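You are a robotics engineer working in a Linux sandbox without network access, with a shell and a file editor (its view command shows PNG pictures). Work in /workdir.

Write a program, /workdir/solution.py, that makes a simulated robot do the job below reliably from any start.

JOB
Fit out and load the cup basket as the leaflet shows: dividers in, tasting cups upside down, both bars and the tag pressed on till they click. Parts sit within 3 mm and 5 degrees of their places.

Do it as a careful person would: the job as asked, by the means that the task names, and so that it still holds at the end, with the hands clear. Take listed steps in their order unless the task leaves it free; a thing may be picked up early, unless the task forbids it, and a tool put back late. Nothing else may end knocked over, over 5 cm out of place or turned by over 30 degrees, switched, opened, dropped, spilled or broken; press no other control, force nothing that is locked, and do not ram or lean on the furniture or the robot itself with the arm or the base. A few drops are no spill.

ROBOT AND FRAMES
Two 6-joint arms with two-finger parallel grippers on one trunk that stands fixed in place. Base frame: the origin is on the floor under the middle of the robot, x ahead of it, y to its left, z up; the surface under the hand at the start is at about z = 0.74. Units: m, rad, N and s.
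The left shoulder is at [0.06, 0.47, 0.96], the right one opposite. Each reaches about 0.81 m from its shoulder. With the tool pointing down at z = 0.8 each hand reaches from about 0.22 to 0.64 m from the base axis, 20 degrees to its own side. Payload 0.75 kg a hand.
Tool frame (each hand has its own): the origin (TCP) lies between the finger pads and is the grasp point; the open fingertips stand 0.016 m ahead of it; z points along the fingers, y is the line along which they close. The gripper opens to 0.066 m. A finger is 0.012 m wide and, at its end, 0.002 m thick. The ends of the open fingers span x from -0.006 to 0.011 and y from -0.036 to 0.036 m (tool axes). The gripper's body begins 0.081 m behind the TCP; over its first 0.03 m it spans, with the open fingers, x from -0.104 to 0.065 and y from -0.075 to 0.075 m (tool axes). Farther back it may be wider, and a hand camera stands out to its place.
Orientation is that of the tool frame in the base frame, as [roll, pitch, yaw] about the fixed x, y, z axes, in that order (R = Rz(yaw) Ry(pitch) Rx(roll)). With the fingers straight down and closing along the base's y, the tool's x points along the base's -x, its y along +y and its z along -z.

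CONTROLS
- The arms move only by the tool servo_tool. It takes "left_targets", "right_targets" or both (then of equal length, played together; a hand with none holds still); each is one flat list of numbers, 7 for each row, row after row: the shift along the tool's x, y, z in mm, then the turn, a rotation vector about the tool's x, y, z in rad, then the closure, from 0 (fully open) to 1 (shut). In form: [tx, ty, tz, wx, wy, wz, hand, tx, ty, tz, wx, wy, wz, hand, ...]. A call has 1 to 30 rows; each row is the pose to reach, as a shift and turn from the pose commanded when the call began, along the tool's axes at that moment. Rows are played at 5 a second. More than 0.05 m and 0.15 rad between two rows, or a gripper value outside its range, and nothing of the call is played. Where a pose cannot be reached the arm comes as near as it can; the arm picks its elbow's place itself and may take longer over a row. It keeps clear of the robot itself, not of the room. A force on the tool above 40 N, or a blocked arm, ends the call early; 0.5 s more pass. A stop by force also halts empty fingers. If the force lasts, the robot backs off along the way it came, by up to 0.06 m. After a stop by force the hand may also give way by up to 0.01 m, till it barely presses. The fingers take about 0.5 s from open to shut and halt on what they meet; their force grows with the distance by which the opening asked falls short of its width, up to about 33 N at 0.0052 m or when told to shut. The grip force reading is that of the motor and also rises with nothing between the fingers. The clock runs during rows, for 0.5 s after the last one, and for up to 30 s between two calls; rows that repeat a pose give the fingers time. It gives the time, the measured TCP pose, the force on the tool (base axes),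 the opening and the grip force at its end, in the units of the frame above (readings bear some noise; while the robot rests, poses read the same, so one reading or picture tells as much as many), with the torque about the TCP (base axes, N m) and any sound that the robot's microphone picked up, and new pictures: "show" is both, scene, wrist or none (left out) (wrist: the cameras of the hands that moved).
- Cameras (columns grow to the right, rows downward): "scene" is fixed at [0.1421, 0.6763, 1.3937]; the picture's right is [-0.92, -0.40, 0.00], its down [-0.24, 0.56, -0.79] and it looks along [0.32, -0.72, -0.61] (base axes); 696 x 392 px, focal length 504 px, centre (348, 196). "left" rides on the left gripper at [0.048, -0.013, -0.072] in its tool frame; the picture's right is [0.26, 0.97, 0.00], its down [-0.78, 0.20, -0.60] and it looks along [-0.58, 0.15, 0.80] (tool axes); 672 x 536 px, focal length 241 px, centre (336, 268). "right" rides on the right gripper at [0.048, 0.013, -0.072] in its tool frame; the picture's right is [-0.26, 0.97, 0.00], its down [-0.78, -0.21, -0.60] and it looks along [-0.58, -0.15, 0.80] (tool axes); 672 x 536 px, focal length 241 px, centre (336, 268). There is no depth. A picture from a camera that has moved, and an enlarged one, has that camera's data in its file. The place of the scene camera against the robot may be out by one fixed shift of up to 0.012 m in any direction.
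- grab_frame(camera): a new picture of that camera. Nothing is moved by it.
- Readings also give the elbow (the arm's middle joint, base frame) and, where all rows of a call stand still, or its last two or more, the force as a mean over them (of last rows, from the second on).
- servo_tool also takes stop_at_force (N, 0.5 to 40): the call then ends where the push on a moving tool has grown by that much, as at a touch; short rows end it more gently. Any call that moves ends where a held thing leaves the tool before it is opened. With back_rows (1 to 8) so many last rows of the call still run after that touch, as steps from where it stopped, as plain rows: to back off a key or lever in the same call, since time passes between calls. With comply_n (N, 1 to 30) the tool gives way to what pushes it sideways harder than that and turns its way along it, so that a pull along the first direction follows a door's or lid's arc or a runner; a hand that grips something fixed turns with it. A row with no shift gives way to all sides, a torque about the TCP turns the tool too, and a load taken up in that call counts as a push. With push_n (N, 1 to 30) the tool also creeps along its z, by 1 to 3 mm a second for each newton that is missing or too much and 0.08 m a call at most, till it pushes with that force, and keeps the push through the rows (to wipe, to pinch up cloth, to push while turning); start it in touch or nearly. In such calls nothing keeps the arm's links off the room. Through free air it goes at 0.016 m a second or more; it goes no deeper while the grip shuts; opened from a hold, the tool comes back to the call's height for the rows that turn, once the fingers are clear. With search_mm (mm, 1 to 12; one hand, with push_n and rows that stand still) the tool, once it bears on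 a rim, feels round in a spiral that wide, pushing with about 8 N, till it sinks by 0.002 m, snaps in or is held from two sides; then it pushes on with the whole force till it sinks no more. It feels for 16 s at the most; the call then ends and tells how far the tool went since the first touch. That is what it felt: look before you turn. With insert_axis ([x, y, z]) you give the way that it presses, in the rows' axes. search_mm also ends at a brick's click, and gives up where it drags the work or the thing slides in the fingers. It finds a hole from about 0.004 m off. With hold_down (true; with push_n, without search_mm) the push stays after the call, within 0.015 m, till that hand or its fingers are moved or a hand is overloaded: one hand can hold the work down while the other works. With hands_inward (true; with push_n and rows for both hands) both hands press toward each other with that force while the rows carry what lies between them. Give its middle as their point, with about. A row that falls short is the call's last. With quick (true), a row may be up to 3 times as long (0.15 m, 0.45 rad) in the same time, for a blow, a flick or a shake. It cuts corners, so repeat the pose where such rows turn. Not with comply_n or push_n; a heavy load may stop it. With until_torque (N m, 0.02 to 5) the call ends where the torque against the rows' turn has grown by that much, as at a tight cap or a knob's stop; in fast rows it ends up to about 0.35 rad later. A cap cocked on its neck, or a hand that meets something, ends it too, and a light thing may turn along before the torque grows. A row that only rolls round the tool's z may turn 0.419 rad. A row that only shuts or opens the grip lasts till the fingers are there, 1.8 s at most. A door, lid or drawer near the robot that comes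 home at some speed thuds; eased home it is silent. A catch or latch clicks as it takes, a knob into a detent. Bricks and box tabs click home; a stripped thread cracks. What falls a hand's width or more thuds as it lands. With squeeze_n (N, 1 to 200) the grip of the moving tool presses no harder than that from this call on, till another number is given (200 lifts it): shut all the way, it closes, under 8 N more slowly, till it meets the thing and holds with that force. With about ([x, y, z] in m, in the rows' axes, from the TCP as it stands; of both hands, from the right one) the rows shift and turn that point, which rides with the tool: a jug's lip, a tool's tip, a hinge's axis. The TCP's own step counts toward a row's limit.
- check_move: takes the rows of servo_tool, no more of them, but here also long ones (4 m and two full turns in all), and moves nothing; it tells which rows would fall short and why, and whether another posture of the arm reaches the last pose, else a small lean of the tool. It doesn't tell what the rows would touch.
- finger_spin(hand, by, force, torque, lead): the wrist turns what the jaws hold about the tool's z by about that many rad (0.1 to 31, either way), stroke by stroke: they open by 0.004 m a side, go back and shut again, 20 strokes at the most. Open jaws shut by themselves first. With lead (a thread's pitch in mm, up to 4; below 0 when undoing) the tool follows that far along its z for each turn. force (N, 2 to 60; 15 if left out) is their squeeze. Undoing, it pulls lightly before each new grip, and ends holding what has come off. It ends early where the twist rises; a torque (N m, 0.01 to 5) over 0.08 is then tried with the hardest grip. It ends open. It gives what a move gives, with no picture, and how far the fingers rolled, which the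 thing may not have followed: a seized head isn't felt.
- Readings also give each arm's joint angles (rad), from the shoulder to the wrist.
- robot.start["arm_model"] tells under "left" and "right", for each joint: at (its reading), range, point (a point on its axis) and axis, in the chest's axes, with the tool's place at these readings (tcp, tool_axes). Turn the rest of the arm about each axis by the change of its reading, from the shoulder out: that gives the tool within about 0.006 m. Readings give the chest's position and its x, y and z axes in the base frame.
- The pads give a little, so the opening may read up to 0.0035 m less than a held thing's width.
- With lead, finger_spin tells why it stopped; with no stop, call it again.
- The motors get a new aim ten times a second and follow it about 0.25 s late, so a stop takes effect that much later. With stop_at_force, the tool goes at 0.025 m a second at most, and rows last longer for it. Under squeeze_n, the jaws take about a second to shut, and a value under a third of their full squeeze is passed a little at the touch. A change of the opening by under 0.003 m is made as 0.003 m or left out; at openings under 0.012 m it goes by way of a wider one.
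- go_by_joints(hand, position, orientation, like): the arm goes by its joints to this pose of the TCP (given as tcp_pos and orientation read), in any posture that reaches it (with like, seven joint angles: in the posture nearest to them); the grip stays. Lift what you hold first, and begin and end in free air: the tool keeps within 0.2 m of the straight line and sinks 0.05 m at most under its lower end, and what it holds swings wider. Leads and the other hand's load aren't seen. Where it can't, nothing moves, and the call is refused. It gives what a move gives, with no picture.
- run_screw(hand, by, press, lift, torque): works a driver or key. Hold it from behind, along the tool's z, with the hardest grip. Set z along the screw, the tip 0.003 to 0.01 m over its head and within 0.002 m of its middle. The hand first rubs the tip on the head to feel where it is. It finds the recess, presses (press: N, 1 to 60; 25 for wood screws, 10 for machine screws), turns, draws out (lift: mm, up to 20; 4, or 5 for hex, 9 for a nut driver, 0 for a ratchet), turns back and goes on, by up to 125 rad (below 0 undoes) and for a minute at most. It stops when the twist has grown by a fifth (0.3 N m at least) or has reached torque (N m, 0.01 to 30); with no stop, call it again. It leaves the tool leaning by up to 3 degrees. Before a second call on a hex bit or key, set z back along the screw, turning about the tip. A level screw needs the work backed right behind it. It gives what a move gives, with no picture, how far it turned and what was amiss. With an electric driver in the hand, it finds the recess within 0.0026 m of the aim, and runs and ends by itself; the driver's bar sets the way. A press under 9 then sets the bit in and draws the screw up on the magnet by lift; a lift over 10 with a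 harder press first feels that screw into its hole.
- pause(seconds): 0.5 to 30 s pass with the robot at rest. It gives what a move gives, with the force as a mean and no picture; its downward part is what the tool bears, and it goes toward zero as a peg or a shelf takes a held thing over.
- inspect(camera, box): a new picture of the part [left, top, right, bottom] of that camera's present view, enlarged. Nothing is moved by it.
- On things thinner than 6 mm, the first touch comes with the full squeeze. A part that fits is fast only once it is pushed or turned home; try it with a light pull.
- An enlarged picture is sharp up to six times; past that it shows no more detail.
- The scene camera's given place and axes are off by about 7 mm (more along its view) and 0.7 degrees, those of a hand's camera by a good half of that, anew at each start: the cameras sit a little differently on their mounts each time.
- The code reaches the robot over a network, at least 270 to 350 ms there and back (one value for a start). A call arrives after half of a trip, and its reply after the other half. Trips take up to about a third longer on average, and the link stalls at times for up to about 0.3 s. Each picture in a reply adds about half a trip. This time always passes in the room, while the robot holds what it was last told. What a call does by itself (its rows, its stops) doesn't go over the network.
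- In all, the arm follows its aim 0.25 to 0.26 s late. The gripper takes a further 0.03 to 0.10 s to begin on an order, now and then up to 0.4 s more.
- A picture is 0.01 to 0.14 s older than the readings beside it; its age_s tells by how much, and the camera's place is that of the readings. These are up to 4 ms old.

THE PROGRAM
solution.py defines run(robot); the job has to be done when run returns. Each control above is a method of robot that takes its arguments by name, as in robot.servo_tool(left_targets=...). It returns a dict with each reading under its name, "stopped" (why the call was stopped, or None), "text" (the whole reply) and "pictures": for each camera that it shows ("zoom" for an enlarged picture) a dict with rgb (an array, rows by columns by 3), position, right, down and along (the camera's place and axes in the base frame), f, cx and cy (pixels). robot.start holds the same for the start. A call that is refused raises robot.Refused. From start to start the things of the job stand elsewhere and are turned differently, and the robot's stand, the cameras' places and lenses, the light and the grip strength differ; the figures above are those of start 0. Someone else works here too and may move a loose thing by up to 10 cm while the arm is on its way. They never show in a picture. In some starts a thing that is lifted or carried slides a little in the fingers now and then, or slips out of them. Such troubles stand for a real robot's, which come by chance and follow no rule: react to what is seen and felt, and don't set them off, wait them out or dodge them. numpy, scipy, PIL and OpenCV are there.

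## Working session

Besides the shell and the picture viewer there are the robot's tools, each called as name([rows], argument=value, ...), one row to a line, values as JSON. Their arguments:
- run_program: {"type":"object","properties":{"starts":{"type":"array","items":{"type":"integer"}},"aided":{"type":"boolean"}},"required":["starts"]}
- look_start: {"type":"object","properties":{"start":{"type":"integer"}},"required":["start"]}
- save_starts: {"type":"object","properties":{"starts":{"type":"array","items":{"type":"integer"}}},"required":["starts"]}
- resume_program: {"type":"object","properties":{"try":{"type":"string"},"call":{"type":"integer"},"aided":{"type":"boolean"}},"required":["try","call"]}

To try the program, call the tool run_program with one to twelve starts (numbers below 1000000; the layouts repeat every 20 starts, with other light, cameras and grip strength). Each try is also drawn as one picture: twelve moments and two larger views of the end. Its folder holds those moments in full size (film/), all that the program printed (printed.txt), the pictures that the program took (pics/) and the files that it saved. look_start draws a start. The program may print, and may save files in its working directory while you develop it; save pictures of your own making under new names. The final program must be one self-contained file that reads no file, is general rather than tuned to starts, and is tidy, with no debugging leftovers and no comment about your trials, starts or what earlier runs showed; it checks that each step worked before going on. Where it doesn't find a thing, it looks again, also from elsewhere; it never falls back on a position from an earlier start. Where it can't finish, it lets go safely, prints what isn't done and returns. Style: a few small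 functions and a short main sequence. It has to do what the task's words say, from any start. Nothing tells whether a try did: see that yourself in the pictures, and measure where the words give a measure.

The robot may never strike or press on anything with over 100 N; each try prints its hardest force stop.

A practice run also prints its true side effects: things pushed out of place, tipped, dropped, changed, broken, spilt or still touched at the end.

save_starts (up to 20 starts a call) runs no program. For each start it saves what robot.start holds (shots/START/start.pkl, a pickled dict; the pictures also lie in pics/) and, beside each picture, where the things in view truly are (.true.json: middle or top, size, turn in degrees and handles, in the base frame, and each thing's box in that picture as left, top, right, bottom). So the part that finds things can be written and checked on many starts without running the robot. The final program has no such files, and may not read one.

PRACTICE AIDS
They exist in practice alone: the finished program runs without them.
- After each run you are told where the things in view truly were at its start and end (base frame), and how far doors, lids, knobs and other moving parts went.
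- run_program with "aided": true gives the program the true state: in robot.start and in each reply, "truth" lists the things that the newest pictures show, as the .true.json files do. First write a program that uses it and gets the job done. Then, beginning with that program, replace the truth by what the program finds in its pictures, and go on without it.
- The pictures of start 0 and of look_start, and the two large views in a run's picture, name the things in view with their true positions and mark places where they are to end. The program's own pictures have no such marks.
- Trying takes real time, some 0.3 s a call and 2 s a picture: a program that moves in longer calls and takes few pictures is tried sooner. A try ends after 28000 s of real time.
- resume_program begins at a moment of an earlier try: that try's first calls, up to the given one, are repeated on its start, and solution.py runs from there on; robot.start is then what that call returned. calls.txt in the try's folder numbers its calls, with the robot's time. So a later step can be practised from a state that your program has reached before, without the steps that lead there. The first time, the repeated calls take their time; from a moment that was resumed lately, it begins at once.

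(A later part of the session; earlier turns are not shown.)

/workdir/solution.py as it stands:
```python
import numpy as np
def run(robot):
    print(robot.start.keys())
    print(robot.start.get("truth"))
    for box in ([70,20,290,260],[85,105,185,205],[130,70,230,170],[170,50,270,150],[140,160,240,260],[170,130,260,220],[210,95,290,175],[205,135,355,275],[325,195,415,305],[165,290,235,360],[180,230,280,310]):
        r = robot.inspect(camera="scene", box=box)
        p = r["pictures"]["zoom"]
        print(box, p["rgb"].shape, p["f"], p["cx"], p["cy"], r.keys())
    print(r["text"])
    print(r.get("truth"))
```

View /workdir/tmp/a.png

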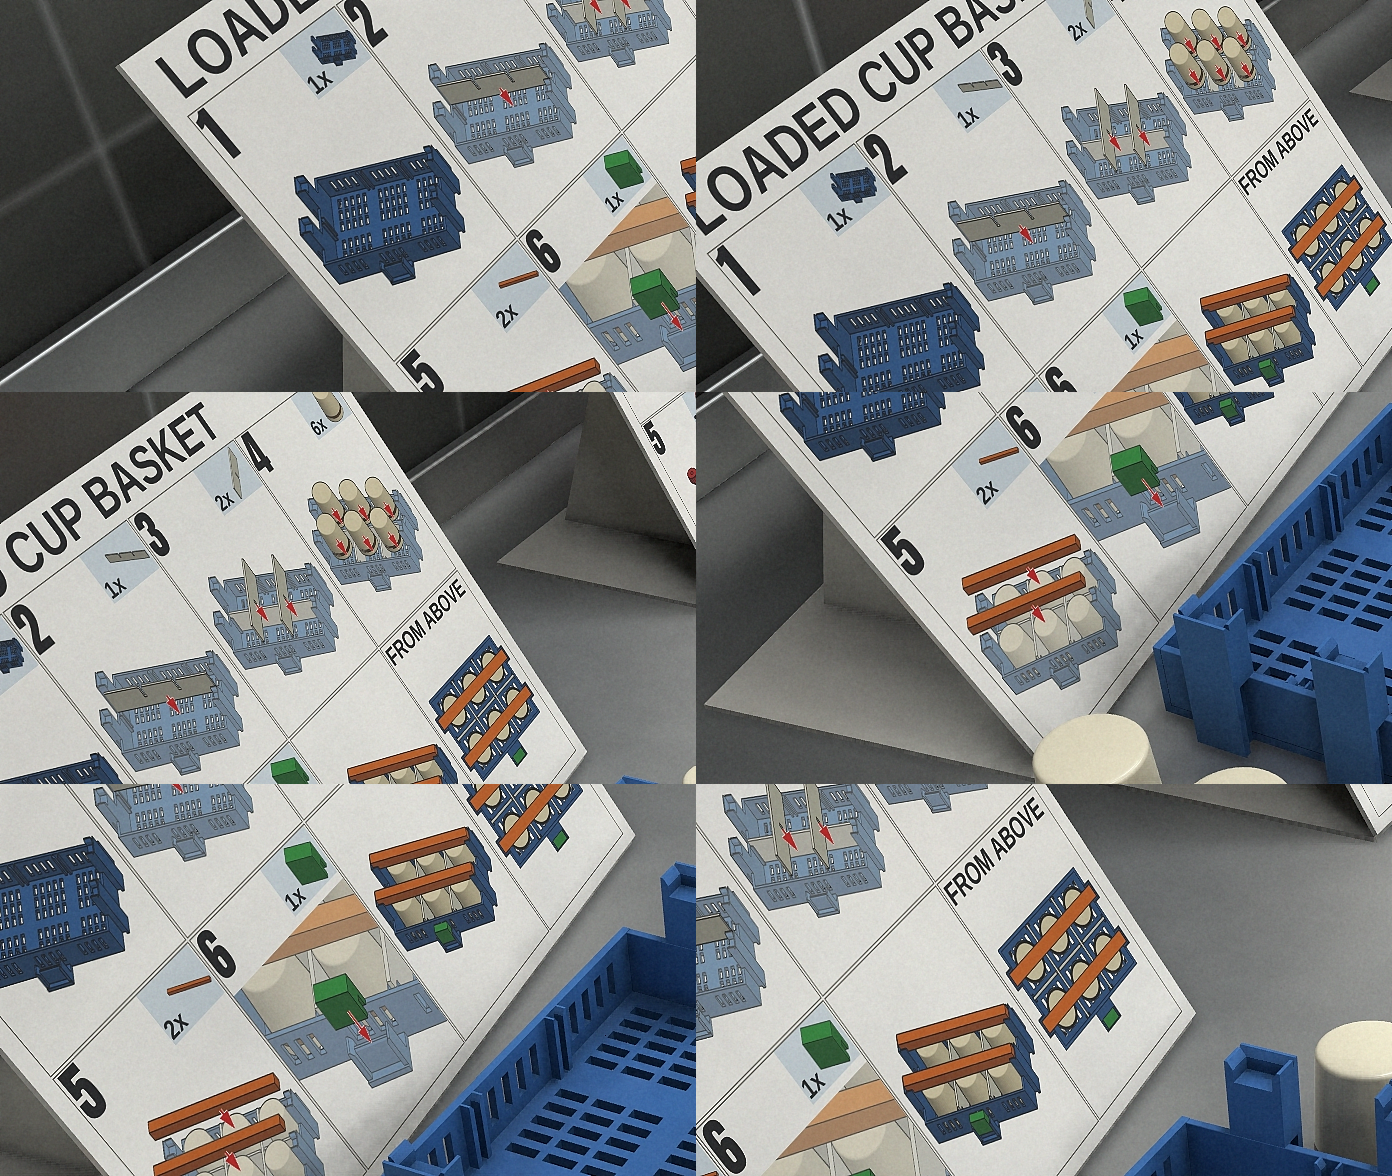

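View /workdir/tmp/b.png

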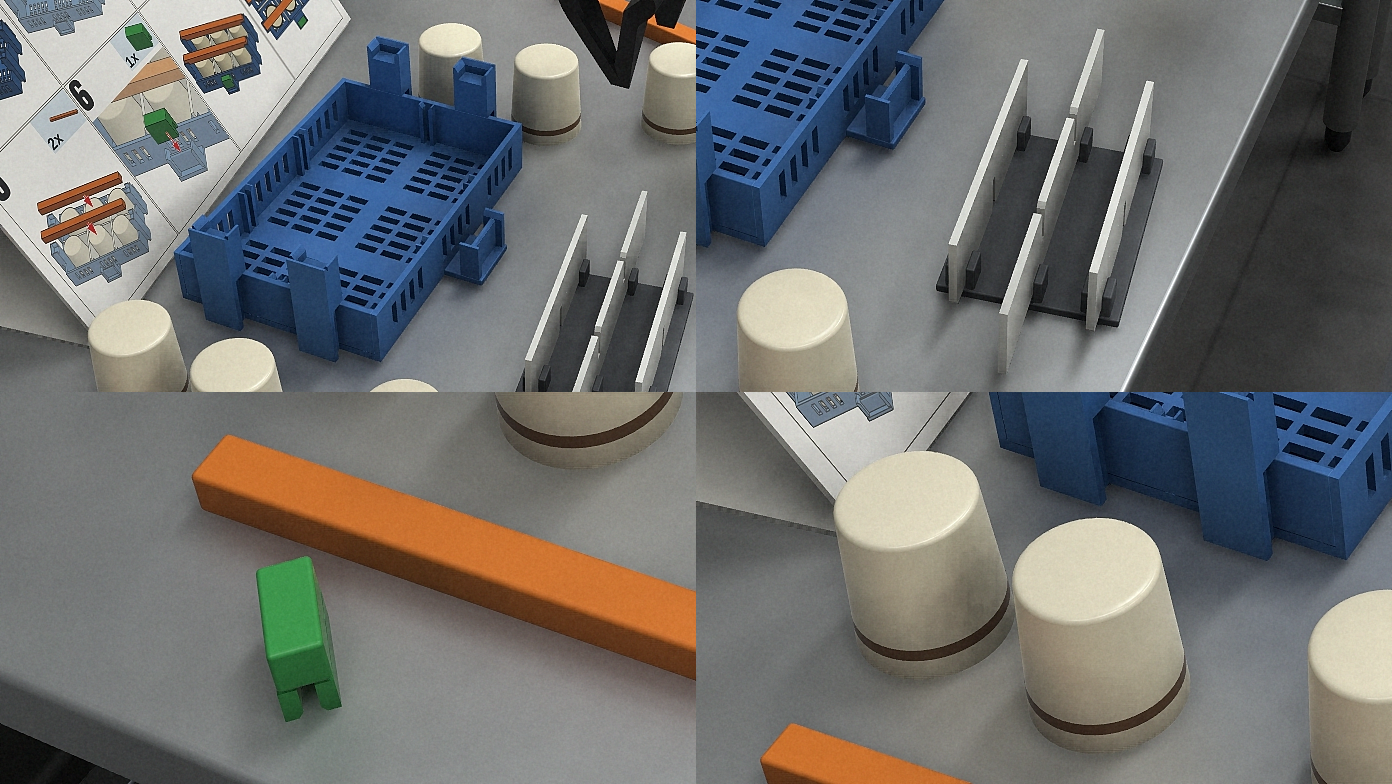

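```bash
cd /workdir; mkdir -p dev; cat > dev/util.py <<'EOF'
import numpy as np, cv2, json, pickle, glob
from PIL import Image
def load(png):
    d=json.load(open(png[:-4]+'.json'))
    for k in ('position','right','down','along'): d[k]=np.array(d[k],float)
    d['rgb']=np.array(Image.open(png).convert('RGB'))
    return d
def proj(p,X):
    D=np.asarray(X)-p['position']
    z=D@p['along']
    return np.stack([p['cx']+p['f']*(D@p['right'])/z,p['cy']+p['f']*(D@p['down'])/z],-1)
def ray(p,u,v):
    return p['along']+(u-p['cx'])/p['f']*p['right']+(v-p['cy'])/p['f']*p['down']
def hit(p,u,v,z):
    d=ray(p,u,v); return p['position']+d*(z-p['position'][2])/d[2]
def top(p,z=0.745,x0=0.2,x1=0.75,y0=-0.4,y1=0.45,res=0.002):
    xs=np.arange(x1,x0,-res); ys=np.arange(y1,y0,-res)
    X,Y=np.meshgrid(xs,ys,indexing='ij')
    uv=proj(p,np.stack([X,Y,np.full_like(X,z)],-1)).astype(np.float32)-0.5
    im=cv2.remap(p['rgb'],uv[...,0],uv[...,1],cv2.INTER_LINEAR)
    return im,(lambda x,y:(int(round((y1-y)/res)),int(round((x1-x)/res))))
def sheet(ims,cols,path):
    h=max(i.shape[0] for i in ims); w=max(i.shape[1] for i in ims)
    rows=(len(ims)+cols-1)//cols
    W=np.zeros((rows*h,cols*w,3),np.uint8)
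    for k,i in enumerate(ims):
        W[(k//cols)*h:(k//cols)*h+i.shape[0],(k%cols)*w:(k%cols)*w+i.shape[1]]=i
    Image.fromarray(W).save(path)
EOF
python3 - <<'EOF'
import sys; sys.path.insert(0,'/workdir/dev')
from util import *
ims=[]
for s in range(20):
    p=load(f'/workdir/shots/{s}/pics/000_scene.png')
    im,f=top(p)
    for x in np.arange(0.2,0.8,0.1): cv2.line(im,f(x,-0.4),f(x,0.45),(0,255,255) if abs(x-0.5)<0.01 else (0,120,120),1)
    for y in np.arange(-0.4,0.5,0.1): cv2.line(im,f(0.2,y),f(0.8,y),(0,255,255) if abs(y)<0.01 else (0,120,120),1)
    cv2.circle(im,f(0.06,0.47),300,(255,0,0),1); cv2.circle(im,f(0.06,-0.47),300,(255,0,255),1)
    cv2.putText(im,str(s),(5,20),0,0.7,(255,255,0),2)
    ims.append(im)
    d=pickle.load(open(f'/workdir/shots/{s}/start.pkl','rb'))
    print(s,p['position'],p['f'],p['rgb'].shape,d['left_tcp_pos'],d['right_tcp_pos'],d['arm_model']['left']['point'][1],d['chest position'],[ (d['pictures'][h]['f'],d['pictures'][h]['rgb'].shape[:2]) for h in ('left','right')])
sheet(ims,4,'/workdir/tmp/a.png')
EOF
```

```text
0 [0.1421 0.6763 1.3937] 504.4 (392, 696, 3) [0.3442, 0.0765, 0.9989] [0.3486, -0.2299, 0.9863] [0.06, 0.47, 0.0] [0.0, 0.0001, 0.9599] [(241.2, (536, 672)), (241.2, (536, 672))]
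1 [-8.0000e-04 -4.7450e-01  1.8637e+00] 538.5 (392, 696, 3) [0.4728, 0.367, 1.0033] [0.3488, -0.0414, 0.9953] [0.06, 0.47, 0.0] [0.0, -0.0001, 0.9602] [(241.2, (536, 672)), (241.2, (536, 672))]
2 [0.0963 0.4541 1.6217] 450.7 (392, 696, 3) [0.3629, 0.2082, 1.0062] [0.3371, -0.1002, 0.9905] [0.06, 0.47, 0.0] [0.0001, -0.0002, 0.9599] [(241.2, (536, 672)), (241.2, (536, 672))]
3 [ 0.0922 -0.9153  2.1168] 538.5 (392, 696, 3) [0.3331, 0.2535, 1.0788] [0.3485, -0.0434, 0.9616] [0.06, 0.47, 0.0] [-0.0, 0.0001, 0.9601] [(241.2, (536, 672)), (241.2, (536, 672))]
4 [0.308  0.7586 1.4346] 455.0 (392, 696, 3) [0.2755, 0.0879, 1.0534] [0.3184, -0.1537, 1.0642] [0.06, 0.47, 0.0] [-0.0001, -0.0, 0.9601] [(241.2, (536, 672)), (241.2, (536, 672))]
5 [-0.0761 -0.8181  2.199 ] 538.5 (392, 696, 3) [0.3357, 0.1094, 0.988] [0.3044, -0.1801, 1.0726] [0.06, 0.47, 0.0] [0.0001, 0.0, 0.9602] [(241.2, (536, 672)), (241.2, (536, 672))]
6 [0.1948 0.5597 1.5318] 481.1 (392, 696, 3) [0.2742, 0.0929, 1.0541] [0.3256, -0.1377, 1.0314] [0.06, 0.47, 0.0] [-0.0001, 0.0001, 0.9599] [(241.2, (536, 672)), (241.2, (536, 672))]
7 [-0.0612 -0.6527  1.9714] 538.5 (392, 696, 3) [0.343, 0.0838, 1.0206] [0.4021, -0.3425, 1.0084] [0.06, 0.47, 0.0] [0.0001, -0.0, 0.9599] [(241.2, (536, 672)), (241.2, (536, 672))]
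8 [0.3769 0.6193 1.5928] 424.8 (392, 696, 3) [0.3294, 0.1281, 1.0062] [0.3484, -0.2311, 1.0633] [0.06, 0.47, 0.0] [0.0, -0.0001, 0.96] [(241.2, (536, 672)), (241.2, (536, 672))]
9 [ 0.1543 -0.7306  1.3862] 530.3 (392, 696, 3) [0.3748, 0.1834, 0.987] [0.3371, -0.1033, 1.0387] [0.06, 0.47, 0.0] [-0.0001, -0.0001, 0.96] [(241.2, (536, 672)), (241.2, (536, 672))]
10 [0.1615 0.7276 1.3758] 476.2 (392, 696, 3) [0.2733, 0.0974, 1.0755] [0.2653, -0.1155, 1.0633] [0.06, 0.47, 0.0] [0.0, 0.0001, 0.96] [(241.2, (536, 672)), (241.2, (536, 672))]
11 [0.0379 0.9473 1.612 ] 538.5 (392, 696, 3) [0.2829, 0.0617, 1.0472] [0.3038, -0.1809, 1.0723] [0.06, 0.47, 0.0] [-0.0002, -0.0002, 0.9598] [(241.2, (536, 672)), (241.2, (536, 672))]
12 [-0.0582 -0.5104  1.8881] 538.5 (392, 696, 3) [0.2778, 0.0842, 1.0774] [0.3757, -0.1812, 1.0073] [0.06, 0.47, 0.0] [0.0, -0.0, 0.9602] [(241.2, (536, 672)), (241.2, (536, 672))]
13 [ 0.4159 -0.5223  1.5544] 439.6 (392, 696, 3) [0.3166, 0.1584, 1.0392] [0.324, -0.1398, 0.9912] [0.06, 0.47, 0.0] [0.0, 0.0002, 0.9601] [(241.2, (536, 672)), (241.2, (536, 672))]
14 [0.1063 0.7615 1.3733] 466.7 (392, 696, 3) [0.3354, 0.1118, 1.0218] [0.3407, -0.2419, 1.0359] [0.06, 0.47, 0.0] [0.0002, -0.0, 0.9599] [(241.2, (536, 672)), (241.2, (536, 672))]
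15 [0.3005 0.6812 1.5554] 433.4 (392, 696, 3) [0.2727, 0.0996, 1.0826] [0.3104, -0.1703, 1.049] [0.06, 0.47, 0.0] [0.0001, 0.0, 0.96] [(241.2, (536, 672)), (241.2, (536, 672))]
16 [ 0.1199 -0.3739  1.6259] 531.2 (392, 696, 3) [0.3465, 0.2349, 1.0049] [0.3467, -0.0591, 0.9904] [0.06, 0.47, 0.0] [0.0002, -0.0002, 0.96] [(241.2, (536, 672)), (241.2, (536, 672))]
17 [ 0.067  -0.3777  1.6067] 537.1 (392, 696, 3) [0.3309, 0.1229, 0.991] [0.3838, -0.1614, 0.963] [0.06, 0.47, 0.0] [0.0, -0.0, 0.9598] [(241.2, (536, 672)), (241.2, (536, 672))]
18 [ 0.1543 -0.5053  1.6105] 538.5 (392, 696, 3) [0.3747, 0.1844, 0.9921] [0.3923, -0.1381, 0.9628] [0.06, 0.47, 0.0] [-0.0001, -0.0, 0.96] [(241.2, (536, 672)), (241.2, (536, 672))]
19 [-0.1301  1.1427  2.0023] 538.5 (392, 696, 3) [0.2708, 0.1037, 1.074] [0.2986, -0.1903, 1.0845] [0.06, 0.47, 0.0] [-0.0, -0.0, 0.9602] [(241.2, (536, 672)), (241.2, (536, 672))]
```

View /workdir/tmp/a.png

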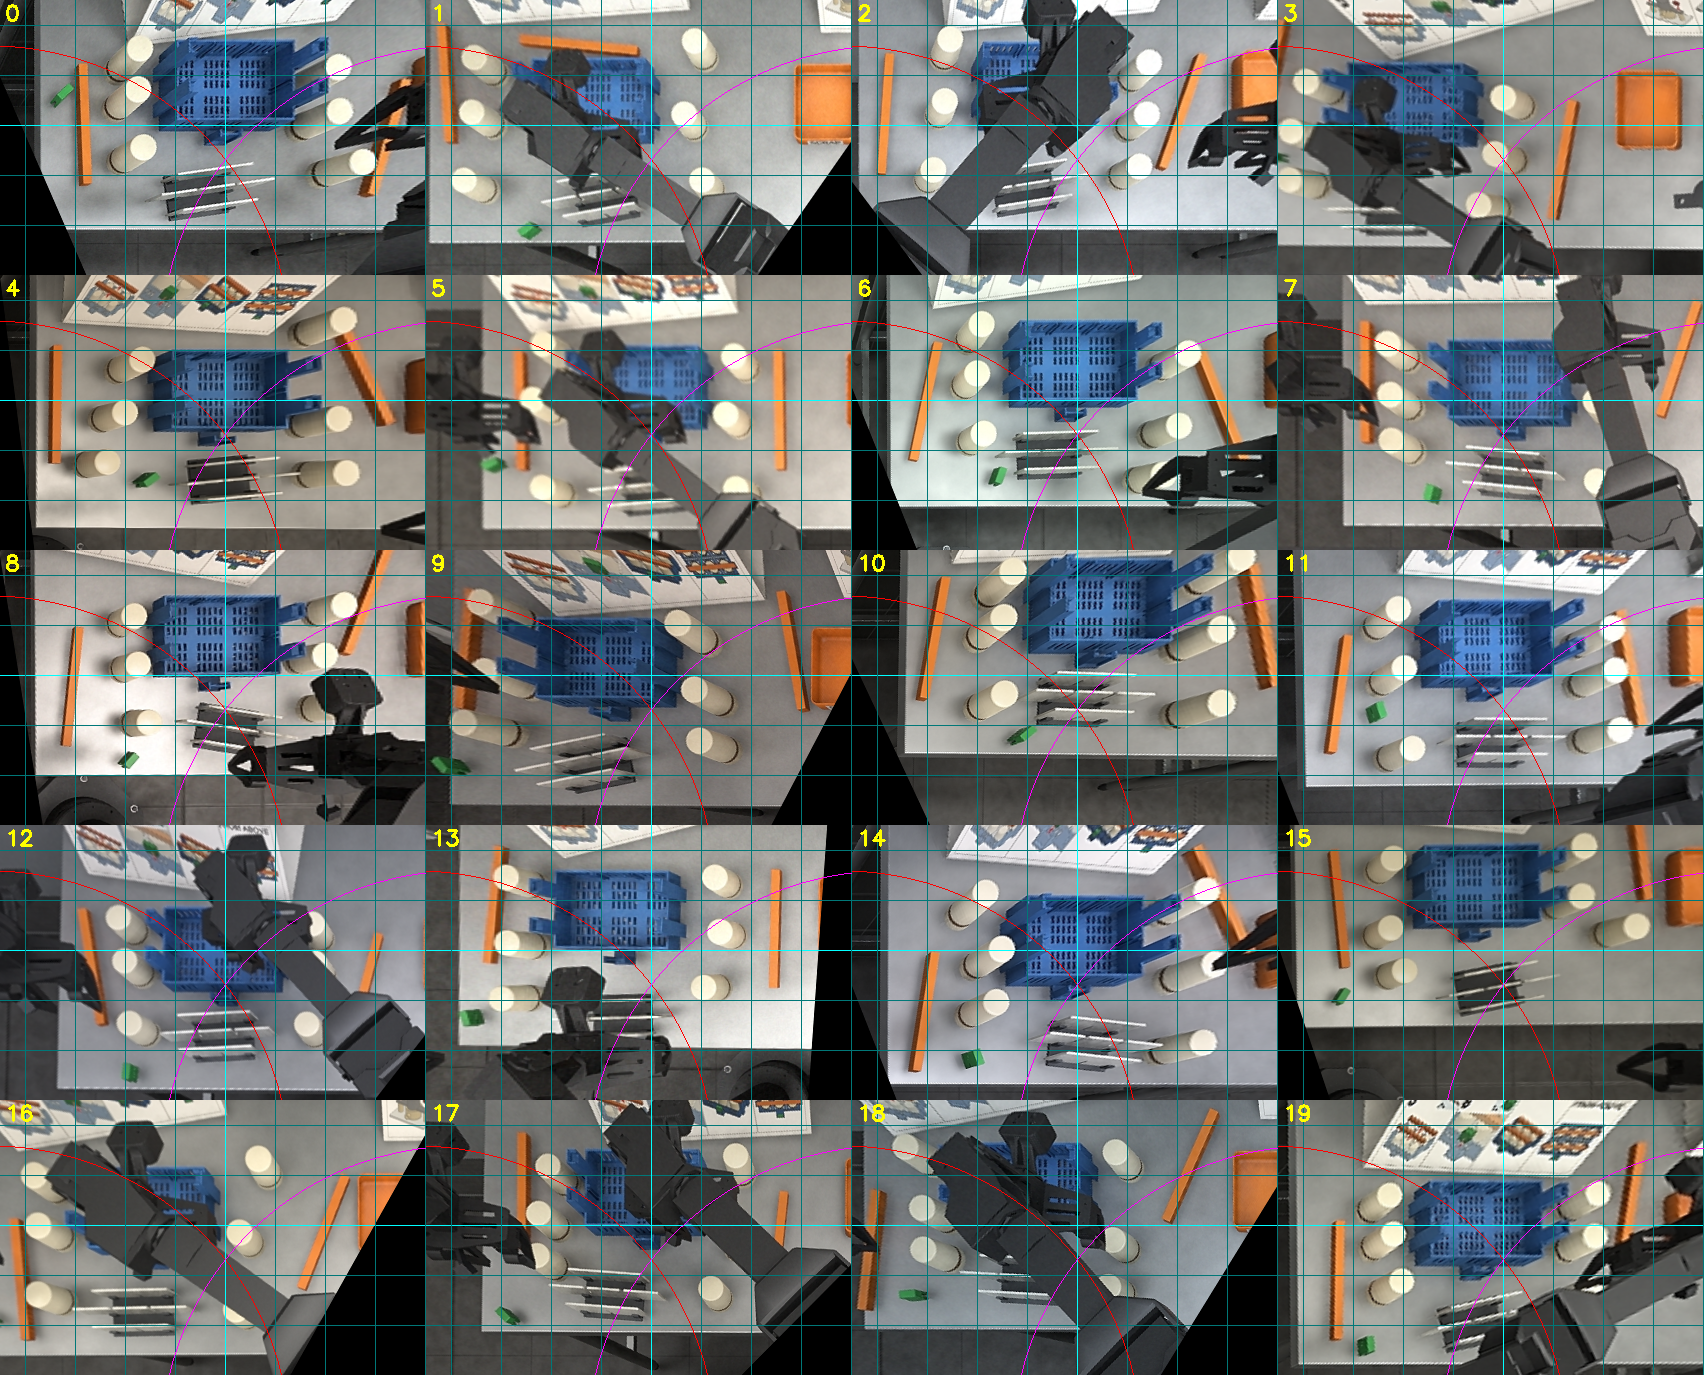

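```bash
cd /workdir; cat > dev/lib0.py <<'EOF'
import numpy as np, pickle
from scipy.spatial.transform import Rotation as Rot
DOWN=np.diag([-1.0,1.0,-1.0])
def rv(*v): return Rot.from_rotvec(np.ravel(v)).as_matrix()
def Rz(a): return rv(0,0,a)
LOG=[]
class Rig:
    def __init__(s,robot):
        s.robot=robot; s.last=robot.start; s.closure={'left':0.,'right':0.}; s.n=0
    def note(s,r,tag=''):
        if 'left_tcp_pos' in r: s.last=r
        LOG.append((tag,{k:v for k,v in r.items() if k!='pictures'},{c:{k:v for k,v in p.items() if k!='rgb'} for c,p in r.get('pictures',{}).items()}))
        return r
    def pose(s,h):
        return np.array(s.last[h+'_tcp_pos']),Rot.from_euler('xyz',s.last[h+'_orientation']).as_matrix()
    def rel(s,h,dp,dR=np.eye(3),closure=None,step=0.03,hold=1,show=None,**kw):
        p,R=s.pose(h)
        t=R.T@np.asarray(dp,float); w=R.T@Rot.from_matrix(dR).as_rotvec()
        if closure is not None: s.closure[h]=closure
        n=max(1,int(np.ceil(max(np.linalg.norm(t)/step,np.linalg.norm(w)/0.14))))
        rows=[]
        for i in list(range(1,n+1))+[n]*hold: rows+=list(t*1000*i/n)+list(w*i/n)+[s.closure[h]]
        if show: kw['show']=show
        return s.note(s.robot.servo_tool(**{h+'_targets':[float(x) for x in rows]},**kw),'move')
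    def to(s,h,p1,R1,**kw):
        p,R=s.pose(h)
        r=s.rel(h,np.asarray(p1)-p,R1@R.T,**kw)
        p,R=s.pose(h)
        print(h,'to',np.round(p1,3),'err mm',np.round((p-p1)*1000,1),'deg',np.round(np.degrees(Rot.from_matrix(R@R1.T).as_rotvec()),1),'F',r[h+'_ft_force'],r['stopped'])
        return r
    def grab(s,c):
        return s.note(s.robot.grab_frame(camera=c),'grab')['pictures'][c]
    def zoom(s,c,box):
        return s.note(s.robot.inspect(camera=c,box=[int(b) for b in box]),'zoom')['pictures']['zoom']
    def zoom_at(s,c,pic,X,half):
        D=np.asarray(X)-pic['position']; z=D@pic['along']
        u=pic['cx']+pic['f']*(D@pic['right'])/z; v=pic['cy']+pic['f']*(D@pic['down'])/z
        H,W=pic['rgb'].shape[:2]; a=half*pic['f']/z; b=a*H/W
        u=np.clip(u,a,W-a); v=np.clip(v,b,H-b)
        return s.zoom(c,[u-a,v-b,u+a,v+b])
    def save(s): pickle.dump(LOG,open('log.pkl','wb'))
EOF
cat dev/lib0.py > solution.py; cat >> solution.py <<'EOF'
def run(robot):
    g=Rig(robot)
    B=np.array([0.51,0.02,0.76])
    g.to('right',[0.30,-0.35,1.0],DOWN)
    print(g.last['text'])
    for p,R in (([0.40,0.04,0.90],DOWN),([0.42,0.10,0.86],Rz(-0.6)@DOWN),([0.46,0.13,0.86],Rz(-1.57)@DOWN),([0.40,0.05,0.83],DOWN),([0.30,0.05,0.84],DOWN),([0.36,0.16,0.83],Rz(-1.57)@DOWN)):
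        g.to('left',p,R); g.to('left',p,R)
        pic=g.grab('left')
        g.zoom_at('left',pic,B,0.15)
        g.zoom_at('left',pic,[0.345,0.0,0.76],0.12)
    g.grab('scene')
    g.save()
EOF
```

```text
(no output)
```

run_program(starts=[4])

```text
start 4: the program ran to its end; ended at 38 s after 32 calls; force stops 0; side effects: none; picture: runs/004_start4/film.png
truly, at the start (base frame, m): 
truly, at the end (base frame, m): 
right to [ 0.3  -0.35  1.  ] err mm [-0.7  2.6 -0.3] deg [ 0.3  0.1 -0.2] F [2.6, 1.7, 1.6] None
time: 2.3
left_tcp_pos: [0.2759, 0.0876, 1.0526]
left_orientation: [3.126, -0.011, 3.138]
left_ft_force: [1.3, -2.2, 1.6]
left_wrist_torque: [0.04, -0.01, 0.01]
left_finger_gap: 0.0661
left_gripper_force: 0.0
left_joint angles: [1.056, 0.295, 0.0, 1.201, 0.002, 1.667, 1.052]
left_elbow: [0.1309, 0.3452, 1.23]
right_tcp_pos: [0.2993, -0.3474, 0.9997]
right_orientation: [3.136, -0.002, 3.138]
right_ft_force: [2.6, 1.7, 1.6]
right_wrist_torque: [-0.01, 0.06, -0.03]
right_finger_gap: 0.0661
right_gripper_force: 0.1
right_joint angles: [0.469, -0.276, 0.0, 2.066, 0.007, 1.349, 0.471]
right_elbow: [0.0383, -0.481, 1.265]
right joints allow a turn about the tool's z of: [2.443, -3.491]
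chest position: [-0.0001, -0.0, 0.9601]
chest axes: [[1.0, 0.0, 0.0], [0.0, 1.0, 0.0], [0.0, 0.0, 1.0]]
left to [0.4  0.04 0.9 ] err mm [-1.8 -0.6  1.1] deg [ 0.4  0.3 -0.1] F [-3.9, 4.5, -0.6] None
left to [0.4  0.04 0.9 ] err mm [ 0.3 -2.6 -0.8] deg [-0.4 -0.3 -0.1] F [1.8, -2.5, 1.3] None
left to [0.42 0.1  0.86] err mm [-2.4  1.2 -8.8] deg [0.6 0.8 0.4] F [3.9, -5.2, -1.8] None
left to [0.42 0.1  0.86] err mm [-1.3  1.2 -1.4] deg [ 0.1  0.2 -0.2] F [2.7, -2.6, -2.4] None
left to [0.46 0.13 0.86] err mm [ 3.  -0.2 11.6] deg [-0.7 -0.6  0.4] F [-5.1, 3.4, 0.1] None
left to [0.46 0.13 0.86] err mm [ 3.  -0.2  5. ] deg [-0.7 -0.6  0.3] F [1.0, -0.9, 0.6] None
left to [0.4  0.05 0.83] err mm [-1.3  4.3 -3.3] deg [ 0.6  0.4 -0.7] F [-2.0, 2.2, 0.3] None
left to [0.4  0.05 0.83] err mm [-0.4  0.5 -0.7] deg [0.2 0.1 0.1] F [-2.5, 5.5, 0.8] None
left to [0.3  0.05 0.84] err mm [  0.1  -0.1 -11.9] deg [ 0.6  0.1 -0.2] F [2.8, -4.6, -0.8] None
left to [0.3  0.05 0.84] err mm [-0.1  0.4 -0.8] deg [ 0.3 -0.1 -0. ] F [2.3, -2.5, -2.1] None
left to [0.36 0.16 0.83] err mm [-3.5 -3.7  3.1] deg [-0.4  0.4  0.4] F [2.9, -3.4, -2.7] None
left to [0.36 0.16 0.83] err mm [ 0.  -1.1  2. ] deg [-0.5  0.  -0.1] F [1.8, -2.8, -0.9] None
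```

```bash
cd /workdir; ls runs/004_start4 runs/004_start4/pics | grep -v json | tr '\n' ' '; python3 - <<'EOF'
import sys; sys.path.insert(0,'/workdir/dev')
from util import *
fs=sorted(glob.glob('/workdir/runs/004_start4/pics/*.png'))[3:]
print(fs)
sheet([load(f)['rgb'] for f in fs[:9]],3,'/workdir/tmp/a.png')
sheet([load(f)['rgb'] for f in fs[9:18]],3,'/workdir/tmp/b.png')
EOF
```

```text
runs/004_start4: calls.txt film film.png log.pkl pics printed.txt solution.py  runs/004_start4/pics: 000_left.png 000_right.png 000_scene.png 005_left.png 006_zoom.png 007_zoom.png 011_left.png 012_zoom.png 013_zoom.png 017_left.png 018_zoom.png 019_zoom.png 023_left.png 024_zoom.png 025_zoom.png 029_left.png 030_zoom.png 031_zoom.png 035_left.png 036_zoom.png 037_zoom.png 038_scene.png ['/workdir/runs/004_start4/pics/005_left.png', '/workdir/runs/004_start4/pics/006_zoom.png', '/workdir/runs/004_start4/pics/007_zoom.png', '/workdir/runs/004_start4/pics/011_left.png', '/workdir/runs/004_start4/pics/012_zoom.png', '/workdir/runs/004_start4/pics/013_zoom.png', '/workdir/runs/004_start4/pics/017_left.png', '/workdir/runs/004_start4/pics/018_zoom.png', '/workdir/runs/004_start4/pics/019_zoom.png', '/workdir/runs/004_start4/pics/023_left.png', '/workdir/runs/004_start4/pics/024_zoom.png', '/workdir/runs/004_start4/pics/025_zoom.png', '/workdir/runs/004_start4/pics/029_left.png', '/workdir/runs/004_start4/pics/030_zoom.png', '/workdir/runs/004_start4/pics/031_zoom.png', '/workdir/runs/004_start4/pics/035_left.png', '/workdir/runs/004_start4/pics/036_zoom.png', '/workdir/runs/004_start4/pics/037_zoom.png', '/workdir/runs/004_start4/pics/038_scene.png']
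```

View /workdir/tmp/a.png

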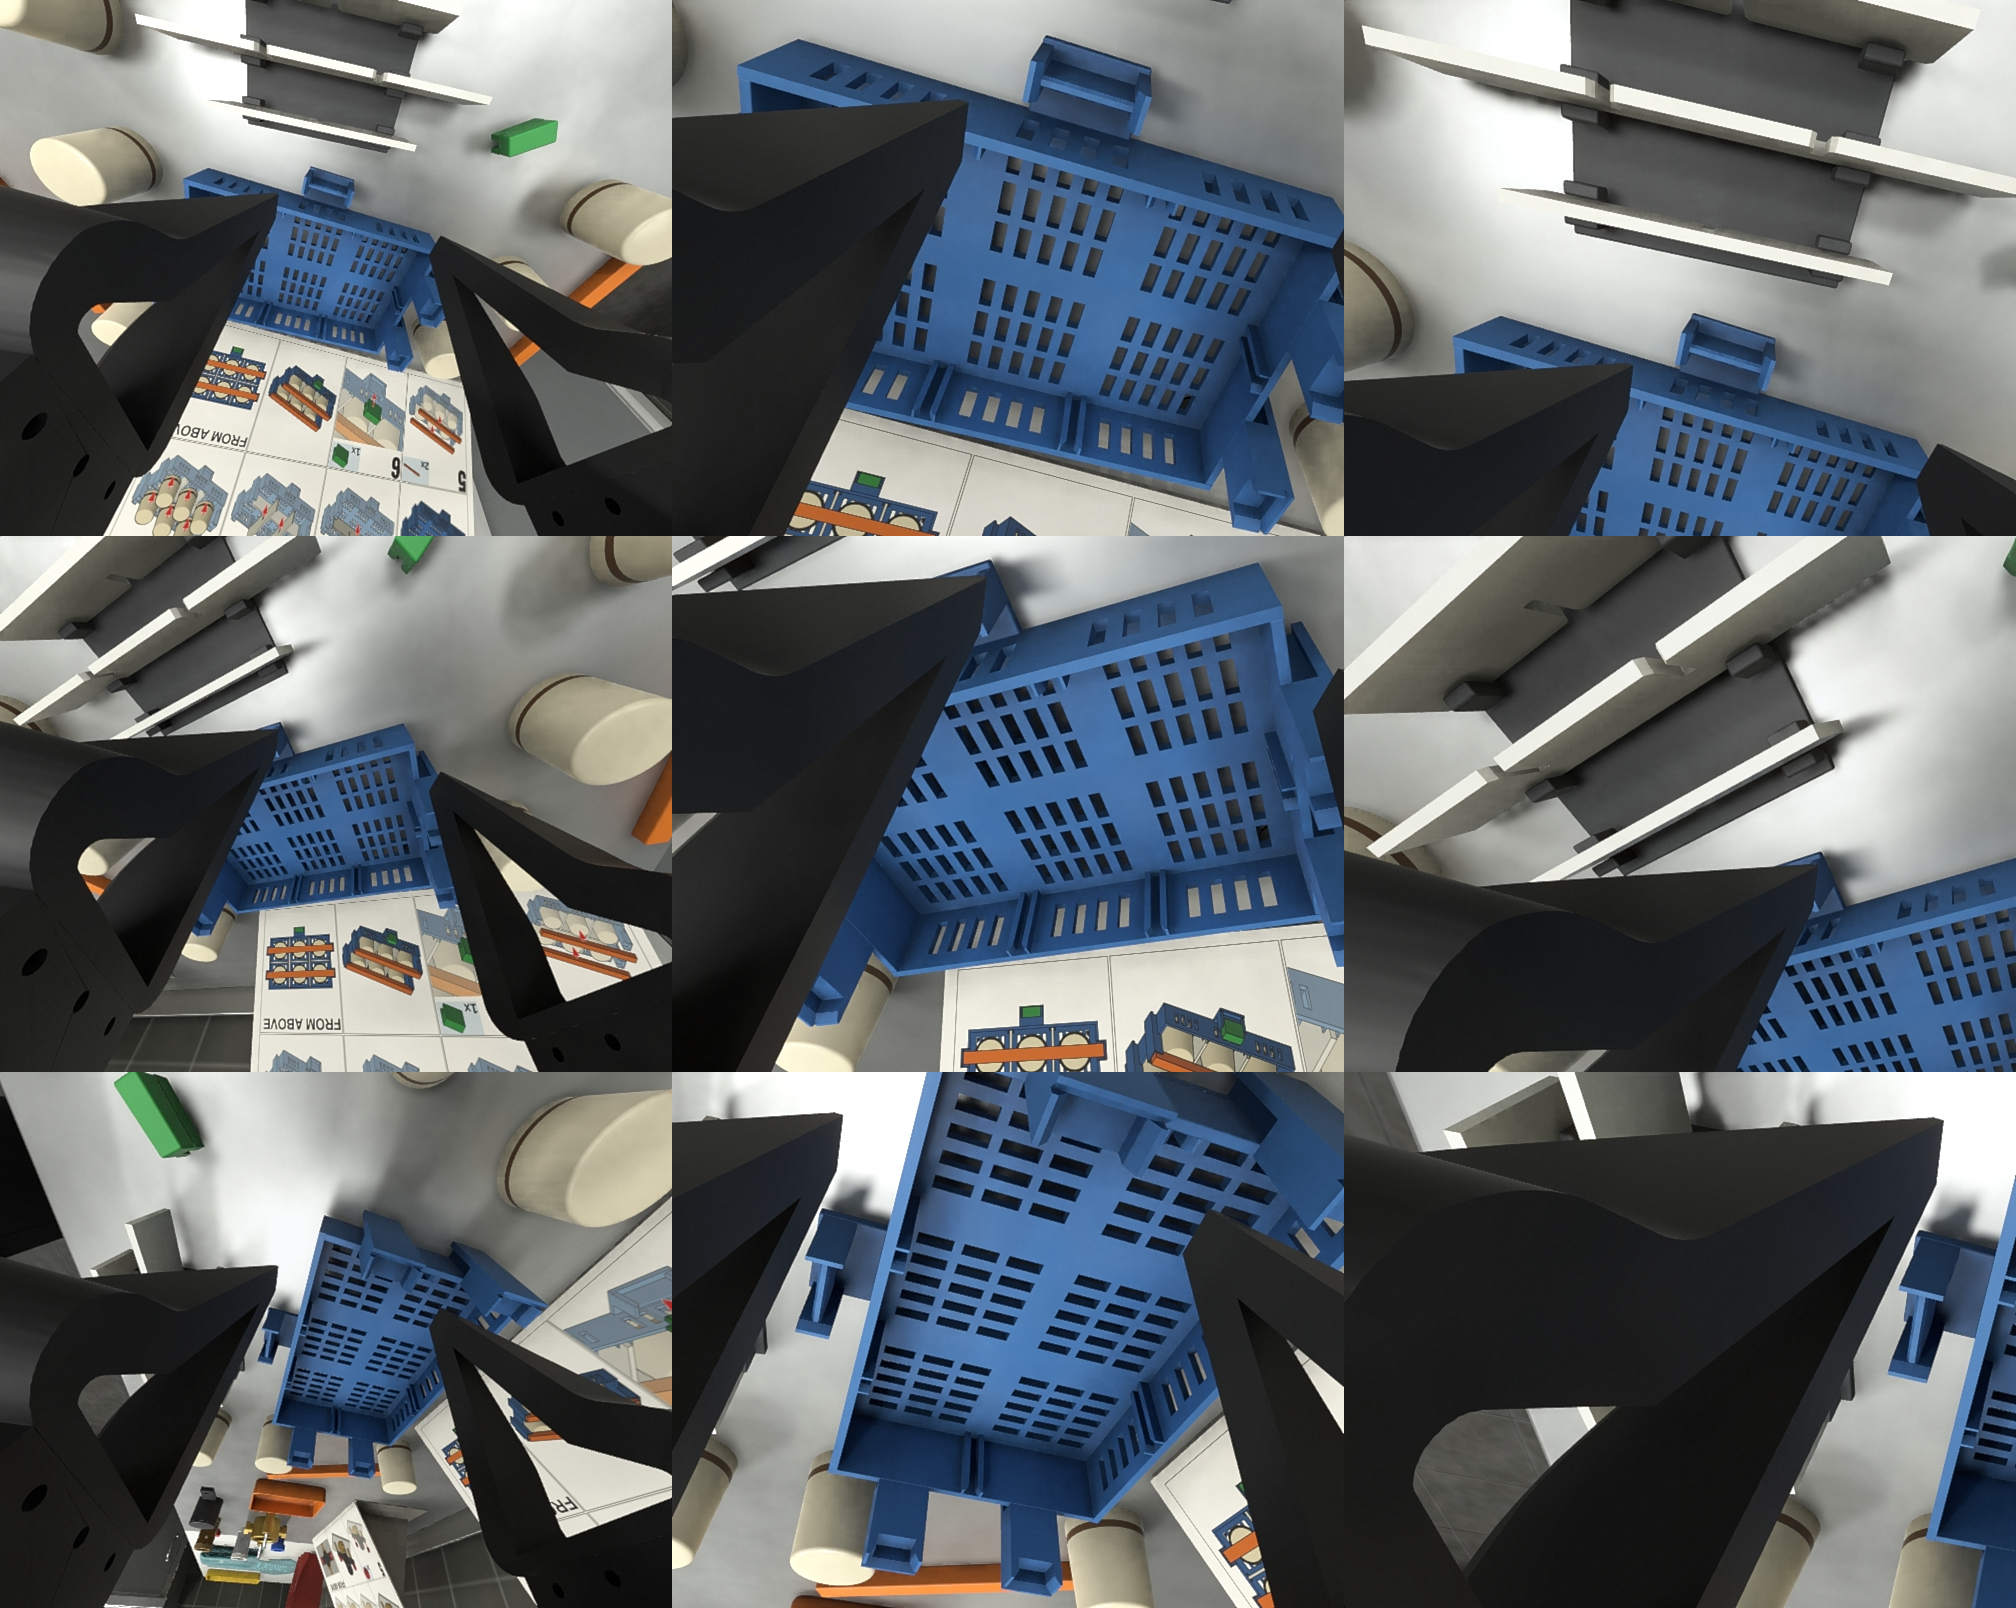

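View /workdir/tmp/b.png

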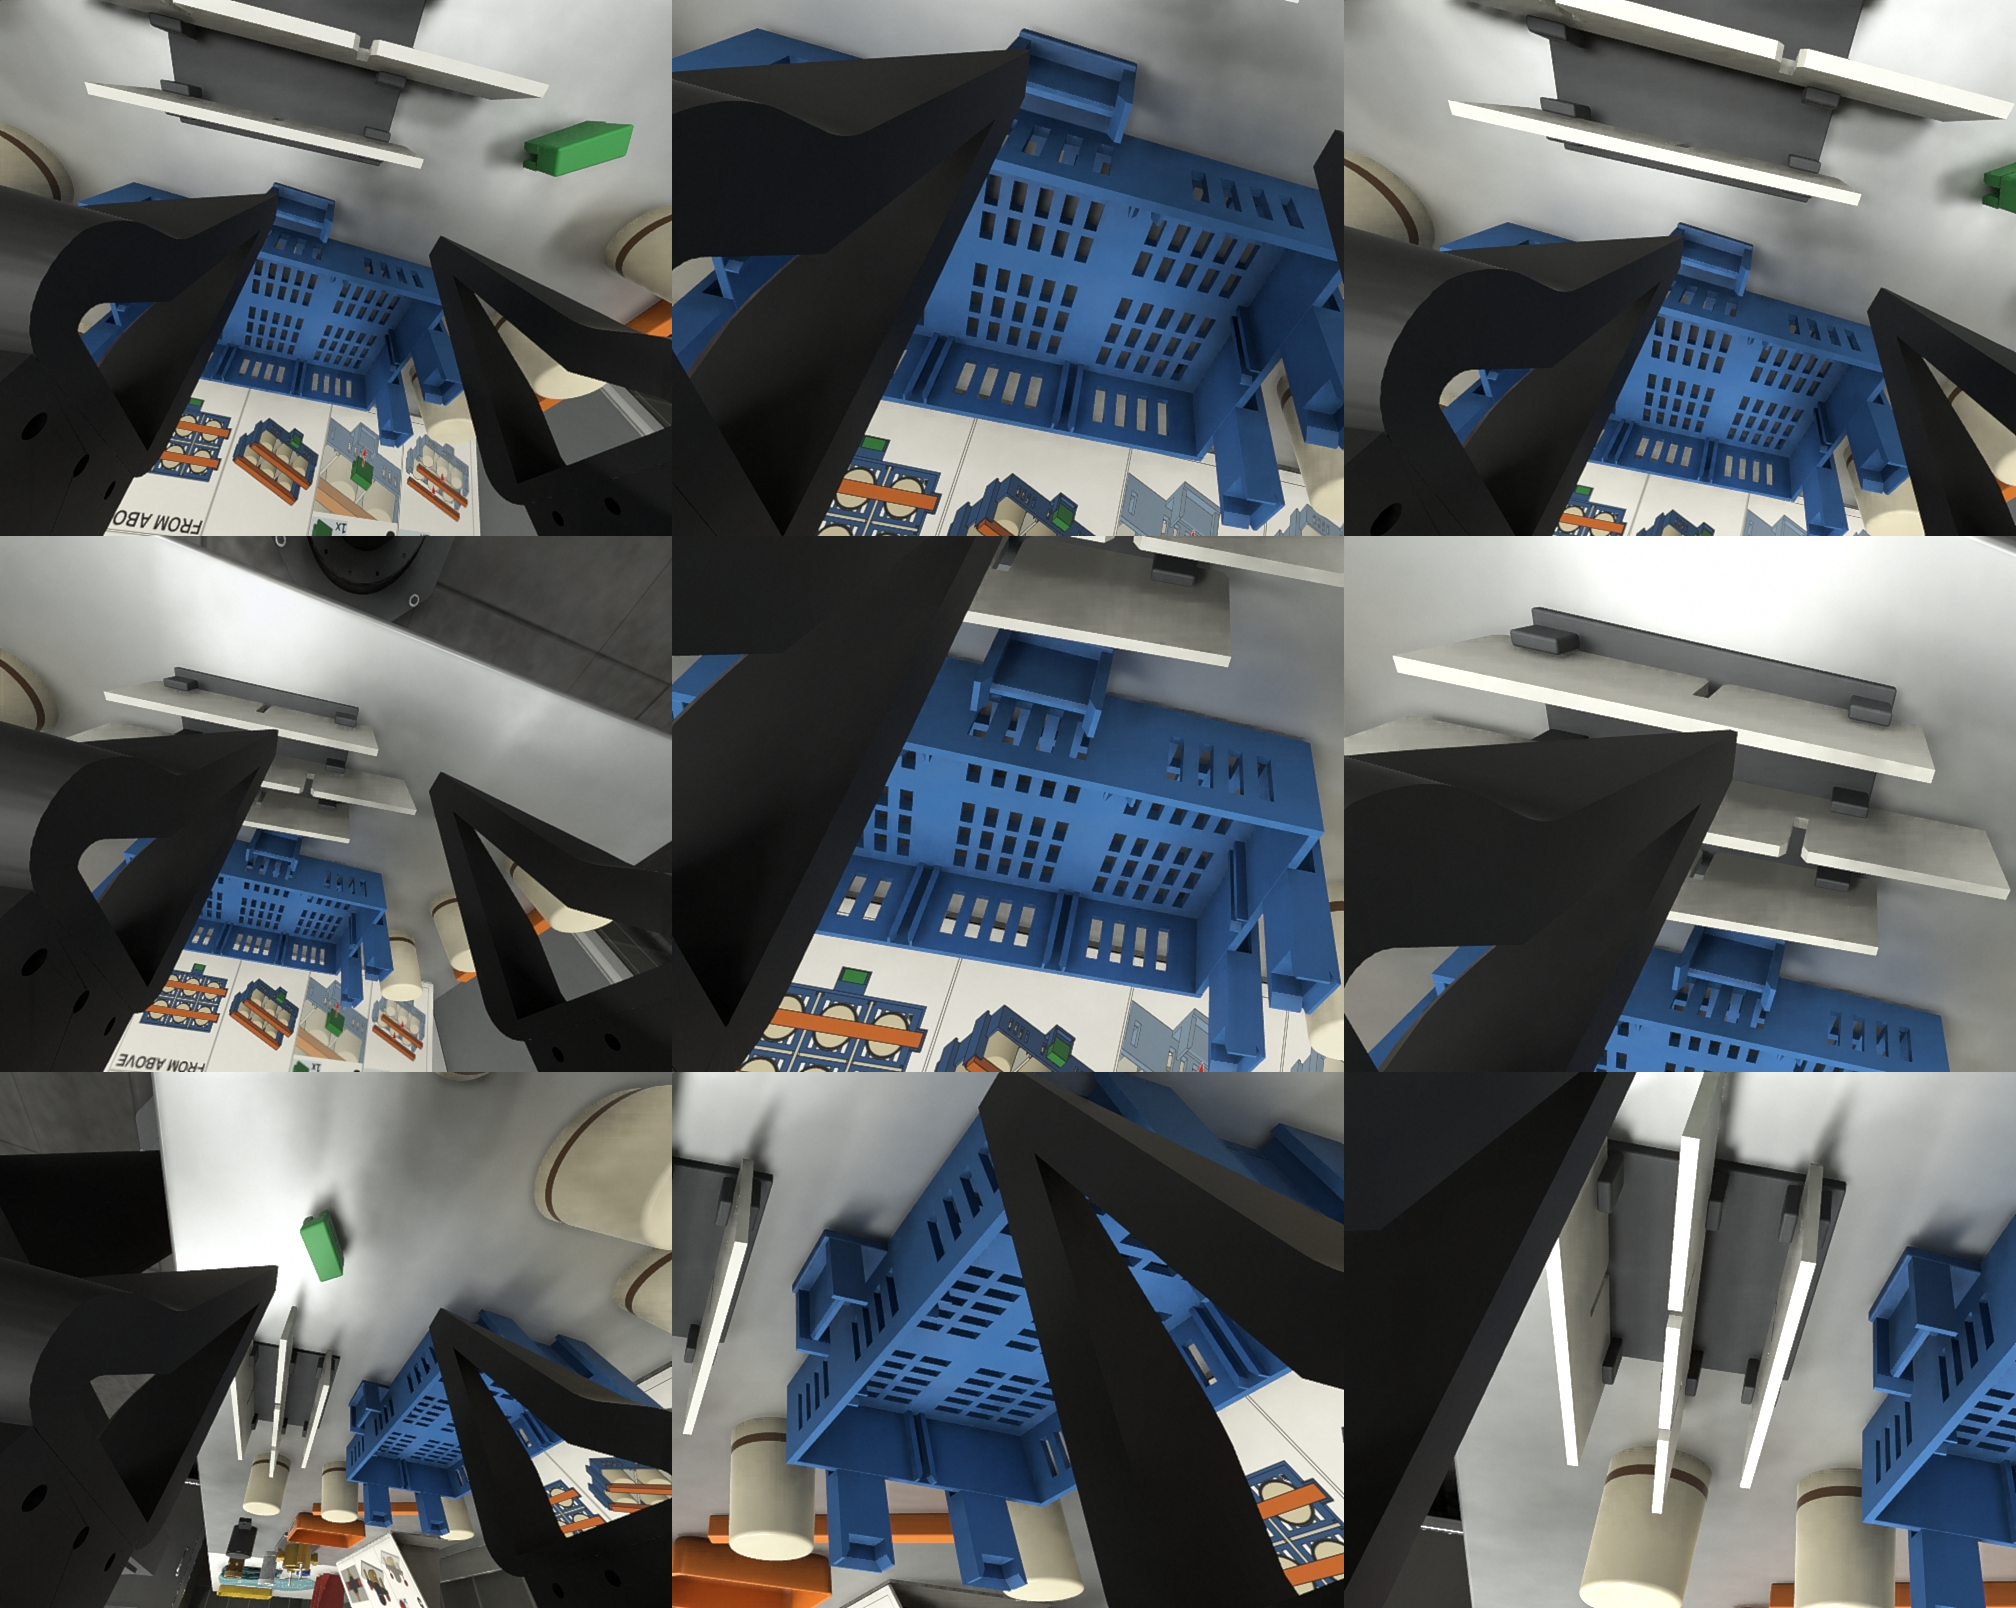

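```bash
cd /workdir; cat dev/lib0.py > solution.py; cat >> solution.py <<'EOF'
def run(robot):
    g=Rig(robot)
    g.to('right',[0.30,-0.35,1.0],DOWN)
    R=Rz(-1.57)@DOWN
    sc=g.grab('scene')
    g.to('left',[0.44,0.07,0.86],R,closure=0.4); g.to('left',[0.44,0.07,0.81],R); g.to('left',[0.44,0.07,0.81],R,show='wrist')
    g.to('left',[0.44,0.07,0.78],R,step=0.01,stop_at_force=15)
    r=g.rel('left',[0,0,0],closure=1,hold=4,show='wrist'); print(r['text'])
    g.zoom_at('scene',sc,[0.42,0.02,0.76],0.3)
    r=g.rel('left',[-0.02,0.0,0.0],step=0.004,stop_at_force=25); print(r['text'])
    g.zoom_at('scene',sc,[0.42,0.02,0.76],0.3)
    r=g.rel('left',[0.0,0.0,0.03],step=0.004,stop_at_force=25); print(r['text'])
    g.zoom_at('scene',sc,[0.42,0.02,0.76],0.3)
    r=g.rel('left',[0.06,0.0,-0.025],step=0.004,stop_at_force=25); print(r['text'])
    g.rel('left',[0,0,0],closure=0.4,hold=3)
    g.to('left',[0.44,0.07,0.86],R,closure=0.4)
    g.to('left',[0.27,0.03,0.84],R,closure=1)
    g.to('left',[0.27,0.03,0.775],R); g.to('left',[0.27,0.03,0.772],R)
    g.zoom_at('scene',sc,[0.42,0.02,0.76],0.3)
    r=g.rel('left',[0.05,0.0,0.0],step=0.004,stop_at_force=12); print(r['text'])
    g.zoom_at('scene',sc,[0.42,0.02,0.76],0.3)
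    g.rel('left',[-0.02,0.0,0.1])
    g.zoom_at('scene',sc,[0.42,0.02,0.76],0.3)
    g.save()
EOF
```

```text
(no output)
```

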